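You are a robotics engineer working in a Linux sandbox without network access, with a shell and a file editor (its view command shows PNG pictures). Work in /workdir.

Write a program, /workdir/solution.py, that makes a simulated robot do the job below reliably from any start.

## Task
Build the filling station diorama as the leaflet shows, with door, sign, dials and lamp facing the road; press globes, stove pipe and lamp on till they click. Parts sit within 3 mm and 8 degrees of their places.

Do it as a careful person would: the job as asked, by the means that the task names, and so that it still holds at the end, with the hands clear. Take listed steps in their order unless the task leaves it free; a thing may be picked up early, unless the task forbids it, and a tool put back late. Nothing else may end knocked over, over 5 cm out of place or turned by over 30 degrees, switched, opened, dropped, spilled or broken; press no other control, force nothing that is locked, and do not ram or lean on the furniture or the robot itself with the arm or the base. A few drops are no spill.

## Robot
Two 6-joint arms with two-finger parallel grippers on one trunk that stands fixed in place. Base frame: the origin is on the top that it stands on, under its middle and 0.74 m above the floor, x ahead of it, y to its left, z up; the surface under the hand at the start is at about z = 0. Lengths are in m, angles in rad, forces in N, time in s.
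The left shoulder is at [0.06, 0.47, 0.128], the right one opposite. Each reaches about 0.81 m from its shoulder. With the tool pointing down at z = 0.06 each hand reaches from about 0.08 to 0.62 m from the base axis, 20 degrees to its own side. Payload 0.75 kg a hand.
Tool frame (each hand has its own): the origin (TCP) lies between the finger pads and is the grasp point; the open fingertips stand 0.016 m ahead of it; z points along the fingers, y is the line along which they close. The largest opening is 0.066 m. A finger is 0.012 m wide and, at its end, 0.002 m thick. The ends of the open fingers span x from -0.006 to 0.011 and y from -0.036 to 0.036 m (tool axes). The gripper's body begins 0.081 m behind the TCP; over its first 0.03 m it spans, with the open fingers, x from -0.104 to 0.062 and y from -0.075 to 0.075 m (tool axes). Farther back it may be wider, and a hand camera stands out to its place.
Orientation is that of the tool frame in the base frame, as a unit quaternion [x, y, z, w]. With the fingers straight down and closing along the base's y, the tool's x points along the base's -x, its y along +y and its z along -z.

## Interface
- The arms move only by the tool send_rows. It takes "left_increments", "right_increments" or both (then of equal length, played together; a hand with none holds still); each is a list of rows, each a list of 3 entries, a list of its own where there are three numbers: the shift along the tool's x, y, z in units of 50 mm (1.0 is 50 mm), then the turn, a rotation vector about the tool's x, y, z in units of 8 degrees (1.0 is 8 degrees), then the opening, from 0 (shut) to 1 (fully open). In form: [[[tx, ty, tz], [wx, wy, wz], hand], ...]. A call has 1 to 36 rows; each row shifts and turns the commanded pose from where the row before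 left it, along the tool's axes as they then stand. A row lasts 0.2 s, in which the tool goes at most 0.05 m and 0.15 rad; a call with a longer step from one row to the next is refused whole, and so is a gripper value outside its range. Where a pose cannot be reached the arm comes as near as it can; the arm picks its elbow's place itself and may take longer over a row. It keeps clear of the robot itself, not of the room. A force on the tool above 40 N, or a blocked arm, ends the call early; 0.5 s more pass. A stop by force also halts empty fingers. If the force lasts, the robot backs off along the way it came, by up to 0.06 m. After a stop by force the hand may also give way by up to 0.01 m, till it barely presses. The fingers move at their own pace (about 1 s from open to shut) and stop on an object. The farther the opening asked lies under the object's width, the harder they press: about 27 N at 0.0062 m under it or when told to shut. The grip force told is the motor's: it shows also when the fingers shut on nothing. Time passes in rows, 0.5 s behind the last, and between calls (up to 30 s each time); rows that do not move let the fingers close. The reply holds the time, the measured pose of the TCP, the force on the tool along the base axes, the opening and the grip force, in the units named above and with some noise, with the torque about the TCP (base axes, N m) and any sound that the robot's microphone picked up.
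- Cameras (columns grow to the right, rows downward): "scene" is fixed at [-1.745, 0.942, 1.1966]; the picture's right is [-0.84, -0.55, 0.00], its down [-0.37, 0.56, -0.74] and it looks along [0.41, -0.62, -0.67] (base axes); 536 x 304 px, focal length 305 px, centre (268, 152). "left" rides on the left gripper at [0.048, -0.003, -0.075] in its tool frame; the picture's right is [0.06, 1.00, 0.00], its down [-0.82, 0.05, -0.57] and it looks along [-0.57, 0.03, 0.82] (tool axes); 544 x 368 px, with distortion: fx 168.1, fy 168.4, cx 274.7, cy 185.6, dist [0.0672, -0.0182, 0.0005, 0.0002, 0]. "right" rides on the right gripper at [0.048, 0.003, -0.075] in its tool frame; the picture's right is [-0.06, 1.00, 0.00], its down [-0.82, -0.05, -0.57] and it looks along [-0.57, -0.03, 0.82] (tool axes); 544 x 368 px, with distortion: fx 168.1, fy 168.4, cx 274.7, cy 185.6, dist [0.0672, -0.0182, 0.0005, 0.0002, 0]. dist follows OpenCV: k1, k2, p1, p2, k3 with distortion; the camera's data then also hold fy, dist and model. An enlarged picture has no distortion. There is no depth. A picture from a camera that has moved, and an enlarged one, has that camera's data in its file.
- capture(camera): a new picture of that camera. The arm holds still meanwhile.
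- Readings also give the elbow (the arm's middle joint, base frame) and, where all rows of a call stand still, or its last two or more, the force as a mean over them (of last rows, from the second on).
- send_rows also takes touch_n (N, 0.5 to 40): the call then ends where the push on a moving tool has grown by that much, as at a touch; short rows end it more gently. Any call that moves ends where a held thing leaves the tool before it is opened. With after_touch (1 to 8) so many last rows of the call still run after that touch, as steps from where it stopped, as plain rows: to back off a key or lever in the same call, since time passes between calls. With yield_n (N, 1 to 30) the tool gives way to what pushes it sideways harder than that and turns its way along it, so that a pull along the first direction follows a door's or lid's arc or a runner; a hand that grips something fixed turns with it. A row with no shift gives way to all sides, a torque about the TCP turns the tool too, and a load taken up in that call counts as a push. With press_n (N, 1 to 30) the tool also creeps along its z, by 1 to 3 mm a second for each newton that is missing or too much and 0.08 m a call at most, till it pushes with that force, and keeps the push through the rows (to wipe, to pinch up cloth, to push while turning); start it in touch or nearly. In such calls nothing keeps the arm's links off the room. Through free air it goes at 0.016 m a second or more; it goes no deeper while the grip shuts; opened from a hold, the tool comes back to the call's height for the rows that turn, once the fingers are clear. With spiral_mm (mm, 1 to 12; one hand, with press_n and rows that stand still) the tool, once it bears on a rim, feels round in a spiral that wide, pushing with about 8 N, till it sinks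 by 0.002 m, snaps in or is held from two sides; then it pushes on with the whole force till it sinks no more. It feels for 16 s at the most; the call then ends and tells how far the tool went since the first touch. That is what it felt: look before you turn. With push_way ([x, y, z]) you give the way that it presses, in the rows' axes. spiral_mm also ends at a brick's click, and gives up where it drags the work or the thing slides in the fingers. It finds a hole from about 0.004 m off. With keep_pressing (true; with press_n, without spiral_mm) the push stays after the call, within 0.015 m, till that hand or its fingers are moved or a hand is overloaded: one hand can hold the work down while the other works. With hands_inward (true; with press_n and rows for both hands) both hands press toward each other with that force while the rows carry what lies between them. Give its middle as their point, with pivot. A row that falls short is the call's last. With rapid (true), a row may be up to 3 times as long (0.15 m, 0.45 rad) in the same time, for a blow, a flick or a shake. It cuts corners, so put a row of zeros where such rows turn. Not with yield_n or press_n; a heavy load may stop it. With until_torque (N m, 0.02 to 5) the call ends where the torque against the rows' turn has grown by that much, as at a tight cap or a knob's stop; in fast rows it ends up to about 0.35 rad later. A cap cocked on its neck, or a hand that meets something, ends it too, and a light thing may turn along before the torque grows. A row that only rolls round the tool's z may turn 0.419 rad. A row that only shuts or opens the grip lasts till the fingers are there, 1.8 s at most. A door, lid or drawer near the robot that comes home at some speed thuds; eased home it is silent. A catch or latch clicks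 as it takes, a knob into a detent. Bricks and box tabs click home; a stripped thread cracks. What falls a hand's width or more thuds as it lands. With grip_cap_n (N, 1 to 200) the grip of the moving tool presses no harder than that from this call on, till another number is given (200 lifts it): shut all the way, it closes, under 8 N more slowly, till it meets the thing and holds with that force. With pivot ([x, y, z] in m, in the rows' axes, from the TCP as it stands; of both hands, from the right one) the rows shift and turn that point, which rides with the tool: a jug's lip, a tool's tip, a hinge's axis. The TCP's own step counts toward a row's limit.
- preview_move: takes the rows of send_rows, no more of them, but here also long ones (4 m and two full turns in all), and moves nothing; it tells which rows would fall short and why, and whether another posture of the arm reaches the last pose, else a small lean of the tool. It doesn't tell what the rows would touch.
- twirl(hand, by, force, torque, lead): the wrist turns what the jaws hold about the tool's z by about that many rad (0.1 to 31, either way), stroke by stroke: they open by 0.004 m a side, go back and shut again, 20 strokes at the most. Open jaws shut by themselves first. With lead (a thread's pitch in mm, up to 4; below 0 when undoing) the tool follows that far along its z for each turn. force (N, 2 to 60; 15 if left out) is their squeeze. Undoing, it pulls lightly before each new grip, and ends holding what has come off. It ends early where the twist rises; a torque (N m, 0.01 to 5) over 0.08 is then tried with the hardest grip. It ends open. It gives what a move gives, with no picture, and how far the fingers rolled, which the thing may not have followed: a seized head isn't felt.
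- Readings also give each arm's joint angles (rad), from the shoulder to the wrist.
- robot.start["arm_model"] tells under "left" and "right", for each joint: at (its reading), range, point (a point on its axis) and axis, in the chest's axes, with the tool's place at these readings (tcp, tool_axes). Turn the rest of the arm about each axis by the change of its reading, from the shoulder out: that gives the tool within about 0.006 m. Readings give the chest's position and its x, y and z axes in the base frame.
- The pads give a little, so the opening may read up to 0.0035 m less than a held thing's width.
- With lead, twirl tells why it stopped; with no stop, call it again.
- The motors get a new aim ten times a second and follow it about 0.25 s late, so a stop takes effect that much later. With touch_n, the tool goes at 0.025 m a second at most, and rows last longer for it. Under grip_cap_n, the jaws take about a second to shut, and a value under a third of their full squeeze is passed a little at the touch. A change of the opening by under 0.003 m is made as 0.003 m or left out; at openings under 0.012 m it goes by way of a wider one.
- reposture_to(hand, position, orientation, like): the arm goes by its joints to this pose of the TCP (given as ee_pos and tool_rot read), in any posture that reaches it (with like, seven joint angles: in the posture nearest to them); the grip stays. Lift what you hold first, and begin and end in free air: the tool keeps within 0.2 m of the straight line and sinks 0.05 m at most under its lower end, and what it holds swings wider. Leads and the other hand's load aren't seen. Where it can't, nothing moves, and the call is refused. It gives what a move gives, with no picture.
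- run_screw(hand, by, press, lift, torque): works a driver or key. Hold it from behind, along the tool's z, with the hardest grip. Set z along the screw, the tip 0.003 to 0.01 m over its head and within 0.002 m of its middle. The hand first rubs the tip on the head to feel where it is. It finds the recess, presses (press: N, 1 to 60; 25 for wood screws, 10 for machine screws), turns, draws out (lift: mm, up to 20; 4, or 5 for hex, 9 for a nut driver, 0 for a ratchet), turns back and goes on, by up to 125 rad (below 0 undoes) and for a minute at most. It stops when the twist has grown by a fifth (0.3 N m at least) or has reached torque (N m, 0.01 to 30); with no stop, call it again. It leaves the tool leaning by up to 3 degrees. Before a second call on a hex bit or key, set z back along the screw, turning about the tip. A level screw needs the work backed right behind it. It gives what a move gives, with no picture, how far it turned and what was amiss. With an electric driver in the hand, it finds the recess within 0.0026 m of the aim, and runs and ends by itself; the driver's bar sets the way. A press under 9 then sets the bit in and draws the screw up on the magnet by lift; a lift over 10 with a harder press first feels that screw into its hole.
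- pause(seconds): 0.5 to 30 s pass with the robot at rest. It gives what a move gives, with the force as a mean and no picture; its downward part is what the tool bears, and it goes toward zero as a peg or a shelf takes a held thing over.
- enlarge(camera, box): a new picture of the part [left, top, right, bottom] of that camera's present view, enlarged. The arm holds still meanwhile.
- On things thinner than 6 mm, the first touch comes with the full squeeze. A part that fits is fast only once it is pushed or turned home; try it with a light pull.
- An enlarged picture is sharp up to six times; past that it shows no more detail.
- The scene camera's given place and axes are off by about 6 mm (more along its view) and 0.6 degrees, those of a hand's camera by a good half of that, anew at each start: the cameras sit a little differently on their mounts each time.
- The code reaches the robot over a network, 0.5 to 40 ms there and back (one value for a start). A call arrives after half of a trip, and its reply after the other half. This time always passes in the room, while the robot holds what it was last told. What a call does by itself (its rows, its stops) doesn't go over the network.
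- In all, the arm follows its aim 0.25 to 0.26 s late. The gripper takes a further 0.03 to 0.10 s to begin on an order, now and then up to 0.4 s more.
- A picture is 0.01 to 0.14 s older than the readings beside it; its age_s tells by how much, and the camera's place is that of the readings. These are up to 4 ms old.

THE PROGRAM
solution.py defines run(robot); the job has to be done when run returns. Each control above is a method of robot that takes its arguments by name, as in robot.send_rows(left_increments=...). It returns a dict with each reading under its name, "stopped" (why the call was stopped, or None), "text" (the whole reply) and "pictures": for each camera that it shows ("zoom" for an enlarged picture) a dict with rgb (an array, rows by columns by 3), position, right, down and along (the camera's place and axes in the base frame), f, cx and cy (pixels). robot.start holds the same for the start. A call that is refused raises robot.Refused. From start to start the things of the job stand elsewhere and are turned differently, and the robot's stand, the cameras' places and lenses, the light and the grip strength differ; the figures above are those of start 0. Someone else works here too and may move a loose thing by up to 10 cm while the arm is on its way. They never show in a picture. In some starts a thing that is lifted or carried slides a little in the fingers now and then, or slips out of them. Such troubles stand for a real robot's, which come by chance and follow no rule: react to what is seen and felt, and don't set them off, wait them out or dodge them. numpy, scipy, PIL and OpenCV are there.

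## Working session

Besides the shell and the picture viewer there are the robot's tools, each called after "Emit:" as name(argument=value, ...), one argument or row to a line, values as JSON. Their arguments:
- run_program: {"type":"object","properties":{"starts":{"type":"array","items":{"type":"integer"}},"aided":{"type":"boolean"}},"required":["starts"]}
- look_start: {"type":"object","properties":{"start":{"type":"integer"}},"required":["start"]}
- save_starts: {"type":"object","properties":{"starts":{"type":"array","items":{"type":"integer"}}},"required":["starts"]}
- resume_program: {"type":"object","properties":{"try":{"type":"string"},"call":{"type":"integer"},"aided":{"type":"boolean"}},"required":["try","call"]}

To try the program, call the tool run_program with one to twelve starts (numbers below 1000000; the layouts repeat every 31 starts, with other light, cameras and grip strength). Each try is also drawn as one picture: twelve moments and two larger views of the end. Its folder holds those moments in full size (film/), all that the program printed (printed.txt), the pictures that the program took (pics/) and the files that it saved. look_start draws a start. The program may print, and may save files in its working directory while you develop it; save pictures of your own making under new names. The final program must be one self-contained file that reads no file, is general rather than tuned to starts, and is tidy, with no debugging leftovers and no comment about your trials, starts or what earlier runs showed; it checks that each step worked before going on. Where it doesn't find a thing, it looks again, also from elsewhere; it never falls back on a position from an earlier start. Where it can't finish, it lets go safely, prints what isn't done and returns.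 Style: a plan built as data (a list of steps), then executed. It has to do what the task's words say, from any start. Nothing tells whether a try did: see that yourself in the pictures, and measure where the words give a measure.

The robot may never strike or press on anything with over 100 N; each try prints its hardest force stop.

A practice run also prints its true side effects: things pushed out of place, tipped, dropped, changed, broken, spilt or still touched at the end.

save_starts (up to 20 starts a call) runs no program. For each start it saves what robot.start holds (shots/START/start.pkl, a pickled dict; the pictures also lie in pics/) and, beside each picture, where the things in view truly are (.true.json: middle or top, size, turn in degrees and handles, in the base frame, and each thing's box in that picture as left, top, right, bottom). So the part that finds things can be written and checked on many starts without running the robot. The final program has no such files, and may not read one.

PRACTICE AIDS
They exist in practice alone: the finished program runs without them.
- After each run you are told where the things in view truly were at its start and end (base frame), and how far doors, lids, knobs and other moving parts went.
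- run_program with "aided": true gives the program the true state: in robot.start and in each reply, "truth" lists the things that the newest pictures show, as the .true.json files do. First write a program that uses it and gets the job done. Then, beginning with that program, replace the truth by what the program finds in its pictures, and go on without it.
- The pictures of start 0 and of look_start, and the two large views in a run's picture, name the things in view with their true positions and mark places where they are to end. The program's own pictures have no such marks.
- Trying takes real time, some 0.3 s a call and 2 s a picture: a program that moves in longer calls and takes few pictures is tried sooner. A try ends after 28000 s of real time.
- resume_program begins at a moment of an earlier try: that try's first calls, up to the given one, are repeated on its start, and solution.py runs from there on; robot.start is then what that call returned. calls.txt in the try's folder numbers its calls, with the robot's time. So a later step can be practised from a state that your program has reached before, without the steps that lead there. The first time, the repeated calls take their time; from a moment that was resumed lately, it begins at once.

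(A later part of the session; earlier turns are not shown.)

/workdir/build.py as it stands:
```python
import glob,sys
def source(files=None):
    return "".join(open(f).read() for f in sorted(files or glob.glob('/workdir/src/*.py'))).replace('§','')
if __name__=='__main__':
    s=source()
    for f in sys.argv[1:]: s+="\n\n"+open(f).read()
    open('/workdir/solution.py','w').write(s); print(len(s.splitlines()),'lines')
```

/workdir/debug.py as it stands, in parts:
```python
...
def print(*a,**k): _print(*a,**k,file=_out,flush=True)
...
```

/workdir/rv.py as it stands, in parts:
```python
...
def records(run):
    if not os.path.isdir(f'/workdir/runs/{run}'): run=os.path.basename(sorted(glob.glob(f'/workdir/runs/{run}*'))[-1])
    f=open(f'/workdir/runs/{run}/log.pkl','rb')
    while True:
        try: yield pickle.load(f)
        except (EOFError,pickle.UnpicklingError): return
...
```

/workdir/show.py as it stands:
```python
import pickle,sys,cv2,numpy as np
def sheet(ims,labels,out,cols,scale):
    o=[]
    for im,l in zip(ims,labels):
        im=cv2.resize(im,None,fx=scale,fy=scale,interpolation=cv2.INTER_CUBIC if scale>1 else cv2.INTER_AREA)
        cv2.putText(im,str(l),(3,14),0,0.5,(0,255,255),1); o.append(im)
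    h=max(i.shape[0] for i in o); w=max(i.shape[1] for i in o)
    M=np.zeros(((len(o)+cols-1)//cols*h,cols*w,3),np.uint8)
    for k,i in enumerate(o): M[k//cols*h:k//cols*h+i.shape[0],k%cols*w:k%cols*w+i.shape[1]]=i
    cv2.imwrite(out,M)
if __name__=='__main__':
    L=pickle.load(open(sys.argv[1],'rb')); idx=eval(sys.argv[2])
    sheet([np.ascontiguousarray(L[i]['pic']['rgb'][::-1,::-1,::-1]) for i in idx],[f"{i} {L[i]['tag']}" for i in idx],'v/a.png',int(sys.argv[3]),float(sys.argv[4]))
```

```bash
cd /workdir; cat src/40_kin.py src/45_belief.py src/50_arm.py
```

```text
# ---------------------------------------------------------------- the arms' build
# Six angles: waist, shoulder, elbow, forearm roll, wrist pitch, wrist roll.

SHOULDER = {"left": np.array([0.06, 0.47, 0.128]), "right": np.array([0.06, -0.47, 0.128])}
JOINT_AXES = np.array([Z, Y, Y, Z, Y, Z])
LINKS = np.array([[0, 0, 0], [0.05955, 0, 0.3], [0, 0, 0.3], [0, 0, 0], [0, 0, 0], [0, 0, 0.2]])
LOWEST = np.array([-2.6, -0.6, 0.45, -2.9, 0.3, -2.95])
HIGHEST = np.array([2.6, 1.17, 2.62, 2.9, 2.12, 2.95])
DEAD_BAND = np.array([3, 12, 5, 3, 4, 3]) / 1000
WIDEST = 0.066
FINGER = finger_model()
MIRROR = np.diag([1.0, -1, 1, 1])


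def forward(hand, q):
    """The tool's pose for one set of angles or a stack of them, and its step for a turn of each joint."""
    rot, pos, points, axes = np.eye(3), SHOULDER[hand] + 0 * q[..., :3], [], []
    for k, (axis, link) in enumerate(zip(JOINT_AXES, LINKS)):
        rot = rot @ Rotation.from_rotvec(q[..., k, None] * axis).as_matrix()
        points.append(pos)
        axes.append(rot @ axis)
        pos = pos + rot @ link
    jac = np.stack([np.concatenate([np.cross(a, pos - p), a], -1) for a, p in zip(axes, points)], -1)
    return frame(rot, pos), jac


def joints(hand, poses):
    """Joint angles for one pose or a stack of them; out of reach, the elbow angle is too small."""
    rot = poses[..., :3, :3]
    x, y, z = np.moveaxis(poses[..., :3, 3] - LINKS[5, 2] * rot[..., 2] - SHOULDER[hand], -1, 0)
    waist, out = np.arctan2(y, x), np.hypot(x, y)
    upper, lower, crook = norm(LINKS[1]), LINKS[2, 2], np.arctan2(LINKS[1, 0], LINKS[1, 2])
    bend = np.arccos(np.clip((out ** 2 + z ** 2 - upper ** 2 - lower ** 2) / (2 * upper * lower), -1, 1))
    shoulder = np.arctan2(out, z) - np.arctan2(lower * np.sin(bend), upper + lower * np.cos(bend)) - crook
    cw, sw, cp, sp = np.cos(waist), np.sin(waist), np.cos(shoulder + bend + crook), np.sin(shoulder + bend + crook)
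    forearm = np.stack([np.stack([cw * cp, sw * cp, -sp], -1), np.stack([-sw, cw, 0 * sp], -1),
                        np.stack([cw * sp, sw * sp, cp], -1)], -2)
    m = forearm @ rot
    return np.stack([waist, shoulder, bend + crook, np.arctan2(m[..., 1, 2], m[..., 0, 2]),
                     np.arccos(np.clip(m[..., 2, 2], -1, 1)), np.arctan2(m[..., 2, 1], -m[..., 2, 0])], -1)


def slack(q):
    """How far the joints are from the ends of their comfortable range; below zero outside it."""
    return np.minimum(q - LOWEST, HIGHEST - q).min(-1)


def fingers(tool, opening):
    return [Body(FINGER, tool @ side @ shift(y=opening / 2)) for side in (np.eye(4), MIRROR)]


def shell(x, y, z, spacing):
    """Points on the faces of a box (mm)."""
    spans = [np.linspace(a, b, int(np.ceil((b - a) / spacing)) + 1) for a, b in (x, y, z)]
    return np.array([p for p in product(*spans) if p[0] in x or p[1] in y or p[2] in z]) * MM


@lru_cache(None)
def finger_hull(opening):
    """Points on both fingers, and the room that each needs because of the gaps between them."""
    points, needs = [], []
    for back in (0, 3, 6, 10, 14, 19, 25, 32, 40, 50, 60):
        xs = np.linspace(-1.6 - 0.39 * back, 9.4 + 0.19 * back, 4)
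        for x, y in product(xs, (0.11 * back, min(2 + 0.47 * back, 9 + 0.3 * back))):
            points.append((x * MM, y * MM + opening / 2, (16 - back) * MM))
            needs.append(max(back - 10, 0) * 0.08 * MM)
    return np.concatenate([points, np.array(points) * [1, -1, 1]]), np.tile(needs, 2)


GRIPPER_HULL = np.concatenate([shell((-30, 30), (-38, 38), (-76, -45), 20), shell((-30, 32), (-78, 78), (-108, -76), 21),
                               shell((25, 62), (-19, 19), (-90, -68), 19), shell((-104, -28), (-24, 24), (-135, -92), 22),
                               shell((-30, 30), (-30, 30), (-230, -135), 32)])


# ---------------------------------------------------------------- what is believed, and how firmly

class Belief:
    """One Kalman filter over the errors of all its members: arms, cameras, base and parts."""

    def __init__(self):
        self.cov, self.members = np.zeros((0, 0)), []

    def enrol(self, member, cov):
        self.cov = block_diag(self.cov, cov)
        self.members.append(member)
        return slice(len(self.cov) - len(cov), len(self.cov))

    def reset(self, block, cov):
        self.cov[block, :] = self.cov[:, block] = 0
        self.cov[block, block] = cov

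    def relative(self, thing, other, about):
        """The step of a thing against another about a point, per unit of each error, and its covariance."""
        jac = carry(about) @ (thing.motion() - other.motion())
        return jac, jac @ self.cov @ jac.T

    def learn(self, thing, other, about, measure, noise):
        """Takes in a measurement of a thing against another; `measure` turns a prior covariance into a Fit."""
        jac, known = self.relative(thing, other, about)
        found = measure(known + noise)
        if found.support:
            gain = self.cov @ jac.T @ np.linalg.inv(known + noise)
            exact = self.cov @ jac.T @ np.linalg.inv(known + 1e-4 * noise)
            wanted = inv(other.pose) @ nudge(jac @ gain @ gap(found.move, np.eye(4), about), about) @ thing.pose
            self.cov -= gain @ (known + noise - found.cov) @ gain.T
            self.cov = (self.cov + self.cov.T) / 2
            for _ in range(3):
                errors = exact @ gap(other.pose @ wanted, thing.pose, about)
                for member in self.members:
                    member.correct(errors[member.block])
        return found


class Thing:
    """Something rigid that rides on a parent, or stands in the room. Its error is a step in the parent's axes."""

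    def __init__(self, belief, model, parent=None, pose=np.eye(4), cov=np.zeros((6, 6))):
        self.belief, self.model = belief, model
        self.centre = np.zeros(3) if model is None else model.middle
        self.block = belief.enrol(self, cov)
        self.put(parent, pose, cov)

    def put(self, parent, pose, cov):
        self.parent, self.local = parent, pose if parent is None else inv(parent.pose) @ pose
        self.belief.reset(self.block, cov)

    def loosen(self, cov):
        self.belief.cov[self.block, self.block] += cov

    def correct(self, step):
        self.local = nudge(step, apply(self.local, self.centre)) @ self.local

    @property
    def pose(self):
        return self.local if self.parent is None else self.parent.pose @ self.local

    @property
    def middle(self):
        return apply(self.pose, self.centre)

    def motion(self):
        """The thing's step about the room's origin per unit of each error."""
        if self.parent is None:
            jac, axes = np.zeros((6, len(self.belief.cov))), np.eye(3)
        else:
            jac, axes = self.parent.motion(), self.parent.pose[:3, :3]
        jac[:, self.block] = carry(-self.middle) @ block_diag(axes, axes)
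        return jac


# ---------------------------------------------------------------- moving an arm

class Setback(Exception):
    """A step didn't go as planned; it may be tried again."""


def line(start, end, shares):
    """Poses along the straight way from one pose to another."""
    step = gap(end, start, start[:3, 3])
    shares = np.asarray(shares)[:, None]
    return frame(Rotation.from_rotvec(shares * step[3:]).as_matrix() @ start[:3, :3], start[:3, 3] + shares * step[:3])


def eased(count):
    """Shares of a way for so many rows, with a soft start and end."""
    return 0.5 - 0.5 * np.cos(np.arange(1, count + 1) * np.pi / count)


class Arm:
    """One arm. Its joints truly stand at their readings plus an offset, some play, and a sag under load.

    `pose` is the tool's true pose as far as it is known. `lead` is how far the command lies ahead
    of the readings: friction holds each joint still till that exceeds its dead band."""
    OFFSET, PLAY, SAG = 2.2 * DEG, 0.12 * DEG, 0.02

    def __init__(self, room, hand):
        self.room, self.hand, self.belief = room, hand, room.belief
        self.errors, self.mount = np.zeros((3, 6)), np.eye(4)
        joint_cov = np.diag(np.repeat([self.OFFSET, self.PLAY, self.SAG], 6) ** 2)
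        self.block = self.belief.enrol(self, block_diag(joint_cov, spread(2 * MM, 0.15)))
        self.lead, self.held, self.parked = np.zeros(6), None, False
        self.q = joints(hand, self.read_pose(room.robot.start))
        self.read(room.robot.start)
        self.asked = self.opening
        mounted = inv(self.read_pose(room.robot.start)) @ View(room.robot.start["pictures"][hand]).pose
        self.camera = Thing(self.belief, None, self, self.pose @ mounted, spread(3.5 * MM, 0.35))
        self.jaws = Thing(self.belief, None, self, self.pose)

    def read_pose(self, reply):
        return frame(Rotation.from_quat(reply[self.hand + "_tool_rot"]).as_matrix(), reply[self.hand + "_ee_pos"])

    def read(self, reply):
        q = joints(self.hand, self.read_pose(reply))
        kept = np.exp(-np.abs(q - self.q).sum() / 1.5)
        play = slice(self.block.start + 6, self.block.start + 12)
        self.belief.cov[play] *= kept
        self.belief.cov[:, play] *= kept
        self.belief.cov[play, play] += (1 - kept ** 2) * self.PLAY ** 2 * np.eye(6)
        self.errors[1] *= kept
        self.q, self.opening = q, reply[self.hand + "_finger_gap"]
        self.force = np.array(reply[self.hand + "_wrist_force"])
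        self.lever = forward(self.hand, q)[1][2]
        self.correct(np.zeros(24))

    def correct(self, step):
        self.errors += step[:18].reshape(3, 6)
        self.mount = nudge(step[18:], SHOULDER[self.hand]) @ self.mount
        pose, self.jac = forward(self.hand, self.q + self.errors[0] + self.errors[1] + self.errors[2] * self.lever)
        self.pose = self.mount @ pose

    def loosen_mount(self):
        """Lets the arm's stand take up what the board's place, once settled on, is off by."""
        mount = slice(self.block.start + 18, self.block.stop)
        self.belief.cov[mount, mount] += spread([0.015, 0.015, 0], 0)

    def motion(self):
        jac = np.zeros((6, len(self.belief.cov)))
        by_joint = carry(-self.pose[:3, 3]) @ self.jac
        jac[:, self.block] = np.c_[by_joint, by_joint, by_joint * self.lever, carry(-SHOULDER[self.hand])]
        return jac

    def aim(self, poses):
        """The readings at which the tool truly stands at a pose, or at each of a stack."""
        q = joints(self.hand, inv(self.mount) @ poses)
        return q - self.errors[0] - self.errors[1] - self.errors[2] * forward(self.hand, q)[1][..., 2, :]

    def reaches(self, poses):
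        return slack(joints(self.hand, inv(self.mount) @ poses) - self.errors[0])

    def place_at(self, q):
        """The tool's true pose at given readings."""
        return self.mount @ forward(self.hand, q + self.errors[0] + self.errors[2] * forward(self.hand, q)[1][..., 2, :])[0]

    def send(self, commands, openings=None, **options):
        """Plays rows that take the commanded joints through the given angles. Returns the last reply."""
        poses = forward(self.hand, np.vstack([self.q + self.lead, commands]))[0]
        steps = inv(poses[:-1]) @ poses[1:]
        openings = np.full(len(steps), self.asked) if openings is None else np.asarray(openings)
        rows = [[(step[:3, 3] / 0.05).tolist(), (rotvec(step) / (8 * DEG)).tolist(), float(np.clip(width / WIDEST, 0, 1))]
                for step, width in zip(steps, openings)]
        self.asked, self.parked = openings[-1], False
        for first in range(0, len(rows), 36):
            reply = self.room.call("send_rows", **{self.hand + "_increments": rows[first:first + 36]}, **options)
            if reply["stopped"]:
                break
        self.lead = np.zeros(6) if reply["stopped"] else commands[-1] - self.q
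        return reply

    def follow(self, path, **options):
        """Takes the readings through the given angles, with each command a dead band ahead."""
        lead, commands = np.clip(self.lead, -DEAD_BAND, DEAD_BAND), []
        for before, after in zip(np.vstack([self.q, path]), path):
            lead = np.clip(lead + 8 * (after - before), -DEAD_BAND, DEAD_BAND)
            commands.append(after + lead)
        return self.send(np.array(commands), **options), lead

    def go(self, path):
        """Follows a path through free air."""
        reply, lead = self.follow(path)
        if reply["stopped"]:
            raise Setback(f"the {self.hand} arm was stopped: {reply['stopped']}")
        self.lead = np.clip(self.lead, np.where(lead >= DEAD_BAND, 0.5, -1) * DEAD_BAND,
                            np.where(lead <= -DEAD_BAND, -0.5, 1) * DEAD_BAND)

    def straight(self, pose, pace):
        """The readings along the straight way to a pose, at no more than `pace` metres a row."""
        step = gap(pose, self.pose, self.pose[:3, 3])
        return self.aim(line(self.pose, pose, eased(int(1.6 * max(norm(step[:3]) / pace, norm(step[3:]) / 0.1)) + 1)))

    def glide(self, pose, pace=0.02):
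        if self.reaches(pose) < -0.12:
            raise Setback(f"the {self.hand} arm cannot reach there")
        self.go(self.straight(pose, pace))

    def miss(self, pose, point):
        """The step that is left to a pose, about a point."""
        return gap(pose, self.pose, point)

    def close_in(self, pose, within, point=None, tries=6):
        """Corrects the tool's pose till a point that rides on it lies within a distance of its aim."""
        local = np.zeros(3) if point is None else apply(inv(self.pose), point)
        for _ in range(tries):
            left = self.miss(pose, apply(self.pose, local))
            if norm(left[:3]) < within and norm(left[3:]) < 0.5 * DEG + 5 * within:
                break
            self.glide(pose)

    def swing(self, corners):
        """Moves joint by joint through a list of postures."""
        path = []
        for start, end in zip([self.q] + corners, corners):
            shares = np.linspace(0, 1, 21)[:, None]
            poses = forward(self.hand, start + shares * (end - start))[0]
            steps = inv(poses[:-1]) @ poses[1:]
            longest = max(np.linalg.norm(steps[:, :3, 3], axis=1).max() / 0.042, np.linalg.norm(rotvec(steps), axis=1).max() / 0.125)
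            path.extend(start + eased(int(32 * longest) + 1)[:, None] * (end - start))
        self.go(np.array(path))

    def grip(self, opening, **options):
        lead = self.lead
        self.send(np.tile(self.q + lead, (2, 1)), [opening, opening], **options)
```

```bash
cd /workdir; cat src/55_room.py src/60_survey.py; cat debug.py x1.py rp.py t14.py rv.py
```

```text
# ---------------------------------------------------------------- the room: looking and finding a way

DOWN = np.diag([-1.0, 1, -1])
PICTURE_NOISE = spread(0.12 * MM, 0.08)


def leaning(azimuth, tilt, roll):
    """Tool orientations whose fingers lean by `tilt` toward `azimuth`, rolled about the fingers."""
    angles = np.stack(np.broadcast_arrays(azimuth, -np.asarray(tilt)), -1).reshape(-1, 2)
    rolls = np.broadcast_arrays(azimuth, tilt, roll)[2].reshape(-1, 1)
    return Rotation.from_euler("ZY", angles).as_matrix() @ DOWN @ Rotation.from_euler("z", rolls).as_matrix()


class Room:
    """The robot and all that is known to stand round it."""

    def __init__(self, robot):
        self.robot, self.belief, self.arms = robot, Belief(), {}
        self.arms = {hand: Arm(self, hand) for hand in HANDS}
        self.table = Body(table_model(), np.eye(4))
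        self.board = Thing(self.belief, board_model())
        self.base = Thing(self.belief, base_model())
        self.parts, self.fixtures, self.bounds = [], [], []

    def call(self, control, **arguments):
        try:
            reply = getattr(self.robot, control)(**arguments)
        except self.robot.Refused as refusal:
            raise Setback(f"{control} was refused: {refusal}") from refusal
        for arm in self.arms.values():
            if arm.hand + "_ee_pos" in reply:
                arm.read(reply)
        return reply

    def other(self, arm):
        return self.arms[HANDS[arm.hand == HANDS[0]]]

    def bodies(self, without=()):
        """All that shows in a picture, but for the hands."""
        things = [self.table, self.board, self.base] + self.fixtures + [p for p in self.parts if p.found]
        return [Body(t.model, t.pose) for t in things if t not in without]

    def relief(self, without=()):
        held = [arm.held for arm in self.arms.values()]
        return Relief(self.bodies([*without, *held]) + self.bounds)

    # ------------------------------------------------------------ pictures

    def view(self, arm, picture):
        view = View(picture)
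        view.arm = arm
        self.aim_view(view)
        view.balance(self.bodies())
        return view

    def aim_view(self, view):
        view.pose, view.hand = view.arm.camera.pose, fingers(view.arm.pose, view.arm.opening)

    def snap(self, arm, points=None):
        """A picture from a hand's camera: the whole view, or an enlargement that holds the given points."""
        if points is None:
            return self.view(arm, self.call("capture", camera=arm.hand)["pictures"][arm.hand])
        lens = self.robot.start["pictures"][arm.hand]
        local = apply(inv(arm.camera.pose), points)
        size = np.array(lens["rgb"].shape[1::-1])
        pixels = local[:, :2] / np.maximum(local[:, 2:], 0.02) * lens["f"] + [lens["cx"], lens["cy"]]
        low, high = np.clip(pixels.min(0), 0, size), np.clip(pixels.max(0), 0, size)
        span = size * np.clip(((high - low) / size).max(), 1 / 6, 1)
        corner = np.clip((low + high - span) / 2, 0, size - span)
        reply = self.call("enlarge", camera=arm.hand, box=[int(round(n)) for n in (*corner, *(corner + span))])
        return self.view(arm, reply["pictures"]["zoom"])

    def observe(self, view, thing, riders=(), least=0.15, widen=1.5):
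        """Fits a thing, with what rides on it, to a view, and learns from that."""
        bodies = [Body(t.model, t.pose) for t in (thing, *riders)]
        others = self.bodies([thing, *riders])
        about = view.eye + 0.15 * view.pose[:3, 2] if thing in (self.board, self.base) else thing.middle

        def measure(cov):
            found = fit([view], bodies, others, about, cov * widen)
            if found.support < least or found.count < 12:
                found.support = 0.0
            return found

        found = self.belief.learn(thing, view.arm.camera, about, measure, PICTURE_NOISE)
        self.aim_view(view)
        return found

    def calibrate(self, view):
        """Learns from the fingers in a view how the camera sits on the hand."""
        arm, hand = view.arm, view.hand
        view.hand = []
        found = self.belief.learn(arm.jaws, arm.camera, view.eye, lambda cov: fit([view], hand, [], view.eye, cov), PICTURE_NOISE)
        self.aim_view(view)
        return found

    def orient(self, view):
        """Learns from base and board in a view where the camera is."""
        built = [p for p in self.parts if p.found and p.parent is self.base]
        return self.observe(view, self.base, built), self.observe(view, self.board, self.fixtures)

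    def look(self, arm, points=None):
        view = self.snap(arm, points)
        self.orient(view)
        return view

    # ------------------------------------------------------------ ways through free air

    def hull(self, arm, opening, load=None):
        """Points on the gripper and on its load (a body in the tool's frame), and the room each needs."""
        points, needs = finger_hull(round(opening, 3))
        points, needs = np.concatenate([points, GRIPPER_HULL]), np.r_[needs, np.full(len(GRIPPER_HULL), 7 * MM)]
        if load is not None:
            carried = apply(load.pose, np.concatenate([skin(load.model)[0], load.model.points[::4]]))
            points, needs = np.concatenate([points, carried]), np.r_[needs, np.zeros(len(carried))]
        return points, needs

    def route(self, arm, goal):
        """Postures that lead to a goal posture, rising as far as it takes to keep clear."""
        load = arm.held and Body(arm.held.model, arm.held.local)
        points, needs = self.hull(arm, arm.opening, load)
        relief, end, best = self.relief(), arm.place_at(goal), (-np.inf, None)
        rises = sorted(product((0, 0.04, 0.08, 0.13, 0.19), repeat=2), key=sum)
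        for rise in rises:
            raised = [np.clip(arm.aim(shift(z=up) @ pose), LOWEST, HIGHEST) for up, pose in zip(rise, (arm.pose, end))]
            corners = [q for q, up in zip(raised, rise) if up] + [goal]
            path = np.concatenate([np.linspace(a, b, int(np.abs(b - a).max() / 0.025) + 2)
                                   for a, b in zip([arm.q] + corners, corners)])
            poses = arm.place_at(path)
            room = (relief.room(apply(poses, points)) - needs / 2).min(1)
            to_start, to_end = (np.linalg.norm(poses[:, :3, 3] - p[:3, 3], axis=1) for p in (arm.pose, end))
            wanted = np.minimum(np.minimum(room[0] + 0.2 * to_start, room[-1] + 0.2 * to_end) - 4 * MM, 10 * MM)
            spare = (room - wanted).min()
            if spare > best[0]:
                best = spare, corners
            if spare >= 0:
                break
        return best[1]

    def travel(self, arm, pose):
        """Takes a hand to a pose through free air, after the other one has made way."""
        self.park(self.other(arm))
        arm.swing(self.route(arm, arm.aim(pose)))

    def park(self, arm):
        """Takes a hand to its own side, from where its camera watches the base."""
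        if not arm.parked:
            side = np.sign(SHOULDER[arm.hand][1])
            spot = np.array([0.27, side * 0.42, 0.2])
            way = self.base.middle - spot
            arm.swing(self.route(arm, arm.aim(frame(leaning(np.arctan2(way[1], way[0]), 35 * DEG, 0)[0], spot))))
            arm.parked = True


# ---------------------------------------------------------------- finding the base and the parts

TABLE_AREA = np.array([[0.08, -0.58], [0.62, 0.55]])


def station_kind():
    """The board with the base on it, for telling roughly where both are."""
    top = 9 + 16
    return Kind(Model([box(390, 150, (0, 9), "mat"), box(140, (-80, 100), (9, top), "paving"),
                       decal("+z", top, (138, (-79, -60)), "road"), decal("+z", top, ((-113, -17), (21, 82)), "floor"),
                       decal("+z", top, ((-1, 138), (38, 99)), "grass")]), [UPRIGHT], 1)


def find_station(room, views):
    """Finds board and base in the first views; from then on the arms are measured against the board."""
    points, normals, paints, _ = skin(station_kind().model, 900)
    points, paints = points[normals[:, 2] > 0.9], paints[normals[:, 2] > 0.9]
    kinds, which, counts = np.unique(paints, return_inverse=True, return_counts=True)
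    weights = (counts ** -0.5)[which]
    clues = [Clues(view, [room.table]) for view in views]
    maps = [cv2.blur(np.stack([likeness(c.tones, k) - 0.25 for k in kinds], -1), (3, 3)) for c in clues]
    rng = np.random.default_rng(0)
    places = rng.uniform([0.2, -0.3, -np.pi], [0.55, 0.3, np.pi], (6000, 3))
    for jitter in (1.0, 0.6, 0.3, 0.15, 0.07, 0.0):
        poses = frame(Rotation.from_euler("z", places[:, 2:]).as_matrix(), np.c_[places[:, :2], 0 * places[:, 0]])
        values = 0
        for c, evidence in zip(clues, maps):
            v, u, seen = c.look_up(apply(poses, points))
            values = values + (evidence[v, u, which] * seen) @ weights
        keep = np.argsort(-values)[:20]
        places = np.repeat(places[keep], 40, 0) + rng.normal(size=(800, 3)) * jitter * [0.025, 0.025, 0.15]
    pose = poses[keep[0]] @ shift(z=9 * MM)
    room.board.put(None, pose, spread([0.02, 0.02, 0], [0, 0, 4]))
    room.base.put(room.board, pose @ shift(y=0.01), spread([3 * MM, 3 * MM, 0.1 * MM], [0.05, 0.05, 1]))
    return min(room.observe(view, room.base, widen=1.0).support for view in views)


def scan_poses(room, arm):
    """Poses from which a hand's camera sees its half of the table, strip by strip."""
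    side = np.sign(SHOULDER[arm.hand][1])
    middle = room.board.middle
    return [frame(leaning(0, tilt * DEG, 0)[0], [x, middle[1] + side * 0.27, 0.19])
            for x, tilt in ((0.2, 0), (middle[0] - 0.01, 0), (middle[0] + 0.08, 12))]


def scan(room, arm):
    views = []
    for pose in scan_poses(room, arm):
        room.travel(arm, pose)
        views.append(room.look(arm))
    return views


def set_out(room):
    views = [room.view(arm, room.robot.start["pictures"][hand]) for hand, arm in room.arms.items()]
    for view in views:
        room.calibrate(view)
    find_station(room, views)
    for view in views:
        view.balance(room.bodies())
        room.orient(view)
    room.board.put(None, room.board.pose, np.zeros((6, 6)))
    for arm in room.arms.values():
        arm.loosen_mount()
    room.bounds = [Body(keep_out_model(), room.board.pose)] + [Body(plinth_model(), shift(*p[:2])) for p in SHOULDER.values()]
    return views
import pickle as _pickle, time as _time, os as _os, sys as _sys, io as _io
np.set_printoptions(precision=2,suppress=True,linewidth=200)
U6=np.r_[[1000]*3,[180/np.pi]*3]
_print=print; _out=open('dbg.txt','a')
def print(*a,**k): _print(*a,**k,file=_out,flush=True)
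class Recorder:
    def __init__(s,robot,n=0):
        s.r,s.start,s.Refused,s.n=robot,robot.start,robot.Refused,n; s.f=open('log.pkl','wb'); s.spent={}; s.last=robot.start
        s.note('start',dict(robot.start))
    def note(s,*a): _pickle.dump((s.n,)+a,s.f); s.f.flush()
    def __getattr__(s,name):
        if name.startswith('__'): raise AttributeError(name)
        def call(**kw):
            t=_time.time(); s.n+=1
            reply=getattr(s.r,name)(**kw); e=s.spent.setdefault(name,[0,0]); e[0]+=1; e[1]+=_time.time()-t
            s.note('call',name,kw,dict(reply)); s.last=reply
            if reply.get('stopped'): print('   STOPPED',s.n,name,reply['stopped'])
            return reply
        return call
def _wrap(cls,name):
    def deco(f):
        old=getattr(cls,name); setattr(cls,name,lambda *a,**k:f(old,*a,**k)); return f
    return deco
def _name(room,t): return 'base' if t is room.base else 'board' if t is room.board else getattr(t,'name','?')
VERBOSE=[1]
@_wrap(Room,'observe')
def _(old,room,view,thing,*a,**k):
    f=old(room,view,thing,*a,**k); about=view.arm.pose[:3,3] if thing in(room.base,room.board) else thing.middle
    if not hasattr(view,'n'): view.n=room.robot.n
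    if VERBOSE[0]: print('    obs',view.n,view.arm.hand[0],'f%d'%view.f,_name(room,thing),'sup %.2f n %d'%(f.support,f.count),'step',(gap(f.move,np.eye(4),about)*U6).round(1))
    room.robot.note('view',view.n,view.arm.hand,view.pose,view.arm.pose,view.arm.opening,view.gain,{'board':room.board.pose,'base':room.base.pose,**{p.name:p.pose for p in room.parts if p.found}},_name(room,thing),f.support)
    return f
def run(robot):
    robot=Recorder(robot); t=_time.time()
    room=Room(robot); set_out(room)
    for arm in room.arms.values():
        for pose in scan_poses(room,arm):
            room.travel(arm,pose); print(arm.hand,'miss',arm.miss(pose,pose[:3,3])*U6,'lead',arm.lead*1e3)
            room.look(arm)
            for box in ([0,0,290,196],[254,0,544,196]):
                room.orient(room.view(arm,room.call('enlarge',camera=arm.hand,box=box)['pictures']['zoom']))
        print(arm.hand,np.degrees(arm.errors),arm.mount[:3,3]*1e3)
    room.park(arm); room.look(arm); room.look(room.other(arm))
    print(robot.spent,_time.time()-t,_os.getcwd(),__name__,_os.path.exists('/workdir/NOTES.md'))
"replay helpers"
from rv import *
class Replay:
    class Refused(Exception): pass
    def __init__(s,run):
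        R=list(records(run)); s.start=R[0][2]; s.calls=[r for r in R if r[1]=='call']; s.n=0
    def __getattr__(s,name):
        if name.startswith('__'): raise AttributeError(name)
        def call(**kw):
            while s.calls[s.n][2]!=name: s.n+=1
            s.n+=1; return s.calls[s.n-1][4]
        return call
TN={'front':'shop front','back':'brick back wall','side':'brick side wall','sign':'garage sign','fence':'picket fence','roof':'flat roof','island':'pump island','red pump':'red petrol pump','yellow pump':'yellow petrol pump','drum':'oil drum','pipe':'stove pipe','lamp':'street lamp','globe':'pump globe','counter':'shop counter'}
def true_board(st):
    b=[t for t in truth(st%31) if t['name']=='brick back wall'][0]['centre']
    return shift(b[0]-.112,b[1]-.32,.009)@turn(Z,-np.pi/2)
def scanned(run):
    r=Replay(run); room=Room(r); V=dict(start=set_out(room),wide=[],zoom=[],park=[])
    for c in r.calls:
        if c[2]=='send_rows': room.call('send_rows')
        else:
            arm=room.arms[c[3]['camera']]; v=room.view(arm,list(c[4]['pictures'].values())[0]); room.orient(v); v.n=c[0]
            V['park' if c[0]>27 else 'wide' if c[2]=='capture' else 'zoom'].append(v)
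    room.robot=None
    return room,V
RUNS=['010_start0']+[f'011_start{k}' for k in (1,2,4,9,14,21,25,30)]
if __name__=='__main__':
    for run in RUNS:
        room,V=scanned(run); pickle.dump((room,V),open(f'v/{run}.pkl','wb'))
        print(run,(gap(room.base.pose,room.board.pose@shift(y=.01),room.base.middle)[[0,1,5]]*[1000,1000,57.3]).round(1))
from rp import *
ORDER=['front','back','side','side','roof','red pump','yellow pump','drum','counter','island','lamp','fence','sign','pipe','globe','globe']
def test(run,use,show=None):
    room,V=pickle.load(open(f'v/{run}.pkl','rb')); st=int(run.split('start')[1]); W=true_board(st)@inv(room.board.pose)
    views=sum((V[k] for k in use),[]); known=room.bodies()+room.bounds; ground=Relief([room.board,room.base]); out=[]
    for k in ORDER:
        t=time.time(); clues=[Clues(v,known) for v in views]; t1=time.time()-t
        F=search(KINDS[k],clues,known,ground,TABLE_AREA,3); tr=[x for x in truth(st) if x['name']==TN[k]]
        err=lambda f:min([norm(apply(W@f.pose,KINDS[k].model.middle)-x['centre']) for x in tr] or [-1])*1000
        s=' | '.join(f'{err(f):5.1f} e{f.edges:.2f} c{f.colour:5.2f}' for f in F)
        if not F or err(F[0])>6 or show: print(st,k.ljust(11),s,f'  {t1:.1f} {time.time()-t:.1f}s')
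        if F:
            known=known+[Body(KINDS[k].model,F[0].pose)]
            if KINDS[k].racked: known=known+[Body(KINDS[k].rack,F[0].pose)]
    return views,known
if __name__=='__main__':
    for k in eval(sys.argv[1]): test(RUNS[k],sys.argv[2].split(','),len(sys.argv)>3)
"rv.py run 'calls' cols scale [nodraw]: pictures of a try with the believed outlines"
from dev import *
def records(run):
    if not os.path.isdir(f'/workdir/runs/{run}'): run=os.path.basename(sorted(glob.glob(f'/workdir/runs/{run}*'))[-1])
    f=open(f'/workdir/runs/{run}/log.pkl','rb')
    while True:
        try: yield pickle.load(f)
        except (EOFError,pickle.UnpicklingError): return
def model_of(name):
    if name=='board': return board_model()
    if name=='base': return base_model()
    return KINDS[name.rstrip(' 12')].model if name.rstrip(' 12') in KINDS else None
def views(run,want=None):
    pics={};out={}
    for r in records(run):
        n=r[0]
        if want is not None and n not in want: continue
        if r[1]=='call' and r[4].get('pictures') and r[2] in('capture','enlarge'): pics[n]=list(r[4]['pictures'].values())[0]
        if r[1]=='view' and r[2] in pics:
            v=View(pics[r[2]]); v.pose=r[4]; v.hand=fingers(r[5],r[6]); v.gain=r[7]; v.things=r[8]; v.n=r[2]; v.side=r[3]; v.tool=r[5]; out[r[2]]=v
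    for n in pics:
        if n not in out: out[n]=View(pics[n]); out[n].things={}; out[n].n=n; out[n].side='?'
    return dict(sorted(out.items()))
if __name__=='__main__':
    want=set(eval(sys.argv[2])); V=views(sys.argv[1],want); sc=float(sys.argv[4]); ims=[]
    for v in V.values():
        B=[Body(model_of(k),p) for k,p in v.things.items() if model_of(k)] if len(sys.argv)<6 else []
        ims.append(draw(v,B,[TABLE],sc,6))
    sheet(ims,[f'{v.n} {v.side}' for v in V.values()],'v/a.png',int(sys.argv[3]),1)
```

```bash
cd /workdir; cat dev.py | head -60; python - <<'E'
from rp import *
R=list(records('011_start1'))
c=[r for r in R if r[1]=='call'][0]
print({k:(v if k not in('text','pictures') else '') for k,v in c[4].items() if not k.startswith('left')}); print(c[4]['text'])
E
```

```text
import sys,types,pickle,time,json,glob,os
import numpy as np,cv2
np.set_printoptions(precision=4,suppress=True,linewidth=200)
import build
open('/workdir/lib.py','w').write(build.source())
import lib
from lib import *
from show import sheet
def load(run): return pickle.load(open(f'/workdir/runs/{run}/log.pkl','rb'))
def draw(view,bodies,others=(),scale=2,spacing=3,col=(0,255,0),im=None,flip=True):
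    if im is None: im=cv2.resize(view.rgb[...,::-1],None,fx=scale,fy=scale,interpolation=cv2.INTER_CUBIC)
    for b in bodies:
        l=outline(view,b,[o for o in list(bodies)+list(others) if o is not b],spacing)
        if not len(l.points): continue
        p,_=view.project(apply(b.pose,l.points))
        for u,v in (p+.5)*scale-.5: cv2.circle(im,(int(round(u*16)),int(round(v*16))),10,col,-1,cv2.LINE_AA,4)
    return np.ascontiguousarray(im[::-1,::-1]) if flip else im
def ortho(view,pose,xr,yr,res=4,grid=10):
    "picture of the plane z=0 of pose; x right, y up; mm"
    xs=np.arange(xr[0],xr[1],1/res); ys=np.arange(yr[1],yr[0],-1/res)
    P=np.stack([*np.meshgrid(xs,ys),np.zeros((len(ys),len(xs)))],-1)*MM
    p,d=view.project(apply(pose,P))
    im=cv2.remap(view.rgb[...,::-1].copy(),p.astype(np.float32),None,cv2.INTER_CUBIC)
    im=np.clip(im*view.gain[::-1],0,255).astype(np.uint8)
    o=im.copy()
    for x in range(int(np.ceil(xr[0]/grid))*grid,xr[1],grid):
        u=int(round((x-xr[0])*res)); cv2.line(o,(u,0),(u,o.shape[0]),(0,255,255),1); cv2.putText(im,str(x),(u+1,o.shape[0]-3),0,0.35,(255,255,255),1)
    for y in range(int(np.ceil(yr[0]/grid))*grid,yr[1],grid):
        v=int(round((yr[1]-y)*res)); cv2.line(o,(0,v),(o.shape[1],v),(0,255,255),1); cv2.putText(im,str(y),(1,v-2),0,0.35,(255,255,255),1)
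    return cv2.addWeighted(im,.8,o,.2,0)
def localise(views,bodies,others,cov,**kw):
    f=fit(views,bodies,others,views[0].eye.copy(),cov,**kw)
    for v in views: v.pose=inv(f.move)@v.pose
    return f
MIR=np.diag([1.,-1,1,1])
def tp(o,h): return frame(Rotation.from_quat(o[h+'_tool_rot']).as_matrix(),o[h+'_ee_pos'])
_F=finger_model()
def calib(pics,o,h):
    vs=[View(p) for p in pics]; T=tp(o,h); g=o[h+'_finger_gap']
    for v in vs: v.pose=inv(T)@v.pose
    T0=vs[0].pose.copy()
    f=localise(vs,[Body(_F,shift(y=g/2)),Body(_F,MIR@shift(y=g/2))],[],spread(3.5*MM,.35))
    return vs[0].pose,gap(vs[0].pose,T0,T0[:3,3]),f
NAMES={'shop counter':counter_model,'brick back wall':back_model,'brick side wall':side_model,'shop front':front_model,'flat roof':roof_model,'garage sign':sign_model,'pump island':island_model,'red petrol pump':lambda:pump_model('red'),'yellow petrol pump':lambda:pump_model('yellow'),'oil drum':drum_model,'picket fence':fence_model,'stove pipe':pipe_model,'pump globe':globe_model,'diorama base':base_model}
def hand_bodies(tool,g): return [Body(_F,tool@shift(y=g/2)),Body(_F,tool@MIR@shift(y=g/2))]
def truth(start):
    d={}
    for f in glob.glob(f'/workdir/shots/{start}/pics/*.true.json'):
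        for t in json.load(open(f))['things']: d[(t['name'],tuple(t['centre']))]=t
    return list(d.values())
def scene(start):
    out=[]
    for t in truth(start):
        if t['name'] in NAMES and t.get('tilt',0)==0:
            b=Body(NAMES[t['name']](),shift(*t['centre'][:2],t['foot_top_z'][0])@turn(Z,t['yaw']*DEG)); b.name=t['name']; out.append(b)
            if b.name in('brick back wall','brick side wall','shop front','garage sign','picket fence'):
                m=Body(rack_model(t['size'][0]*600),b.pose.copy()); m.name='rack'; out.append(m)
            if b.name=='diorama base':
                m=Body(board_model(),b.pose@shift(y=-.01)); m.name='board'; out.append(m)
    return out
{'stopped': None, 'text': '', 'time': 6.3, 'right_ee_pos': [0.2628, -0.4284, 0.1959], 'right_tool_rot': [-0.584, 0.764, 0.18, 0.207], 'right_wrist_force': [6.3, -2.2, 4.3], 'right_torque': [-0.05, 0.22, 0.15], 'right_finger_gap': 0.066, 'right_grasp_force': 0.0, 'right_joint angles': [-0.326, -0.543, 0.0, 2.281, 0.55, 1.492, -1.703], 'right_elbow': [-0.038, -0.4371, 0.416], "right joints allow a turn about the tool's z of": [4.712, -1.222], 'chest position': [-0.0, 0.0, 0.1281], 'chest axes': [[1.0, 0.0, 0.0], [0.0, 1.0, 0.0], [0.0, 0.0, 1.0]], 'pictures': ''}
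time: 6.3
left_ee_pos: [0.3386, 0.0967, 0.225]
left_tool_rot: [0.003, 1.0, 0.007, -0.005]
left_wrist_force: [-4.6, 5.3, -3.6]
left_torque: [-0.24, -0.08, 0.0]
left_finger_gap: 0.066
left_grasp_force: 0.1
left_joint angles: [0.929, 0.403, 0.0, 1.021, 0.002, 1.737, 0.923]
left_elbow: [0.163, 0.332, 0.381]
right_ee_pos: [0.2628, -0.4284, 0.1959]
right_tool_rot: [-0.584, 0.764, 0.18, 0.207]
right_wrist_force: [6.3, -2.2, 4.3]
right_torque: [-0.05, 0.22, 0.15]
right_finger_gap: 0.066
right_grasp_force: 0.0
right_joint angles: [-0.326, -0.543, 0.0, 2.281, 0.55, 1.492, -1.703]
right_elbow: [-0.038, -0.4371, 0.416]
right joints allow a turn about the tool's z of: [4.712, -1.222]
chest position: [-0.0, 0.0, 0.1281]
chest axes: [[1.0, 0.0, 0.0], [0.0, 1.0, 0.0], [0.0, 0.0, 1.0]]
```

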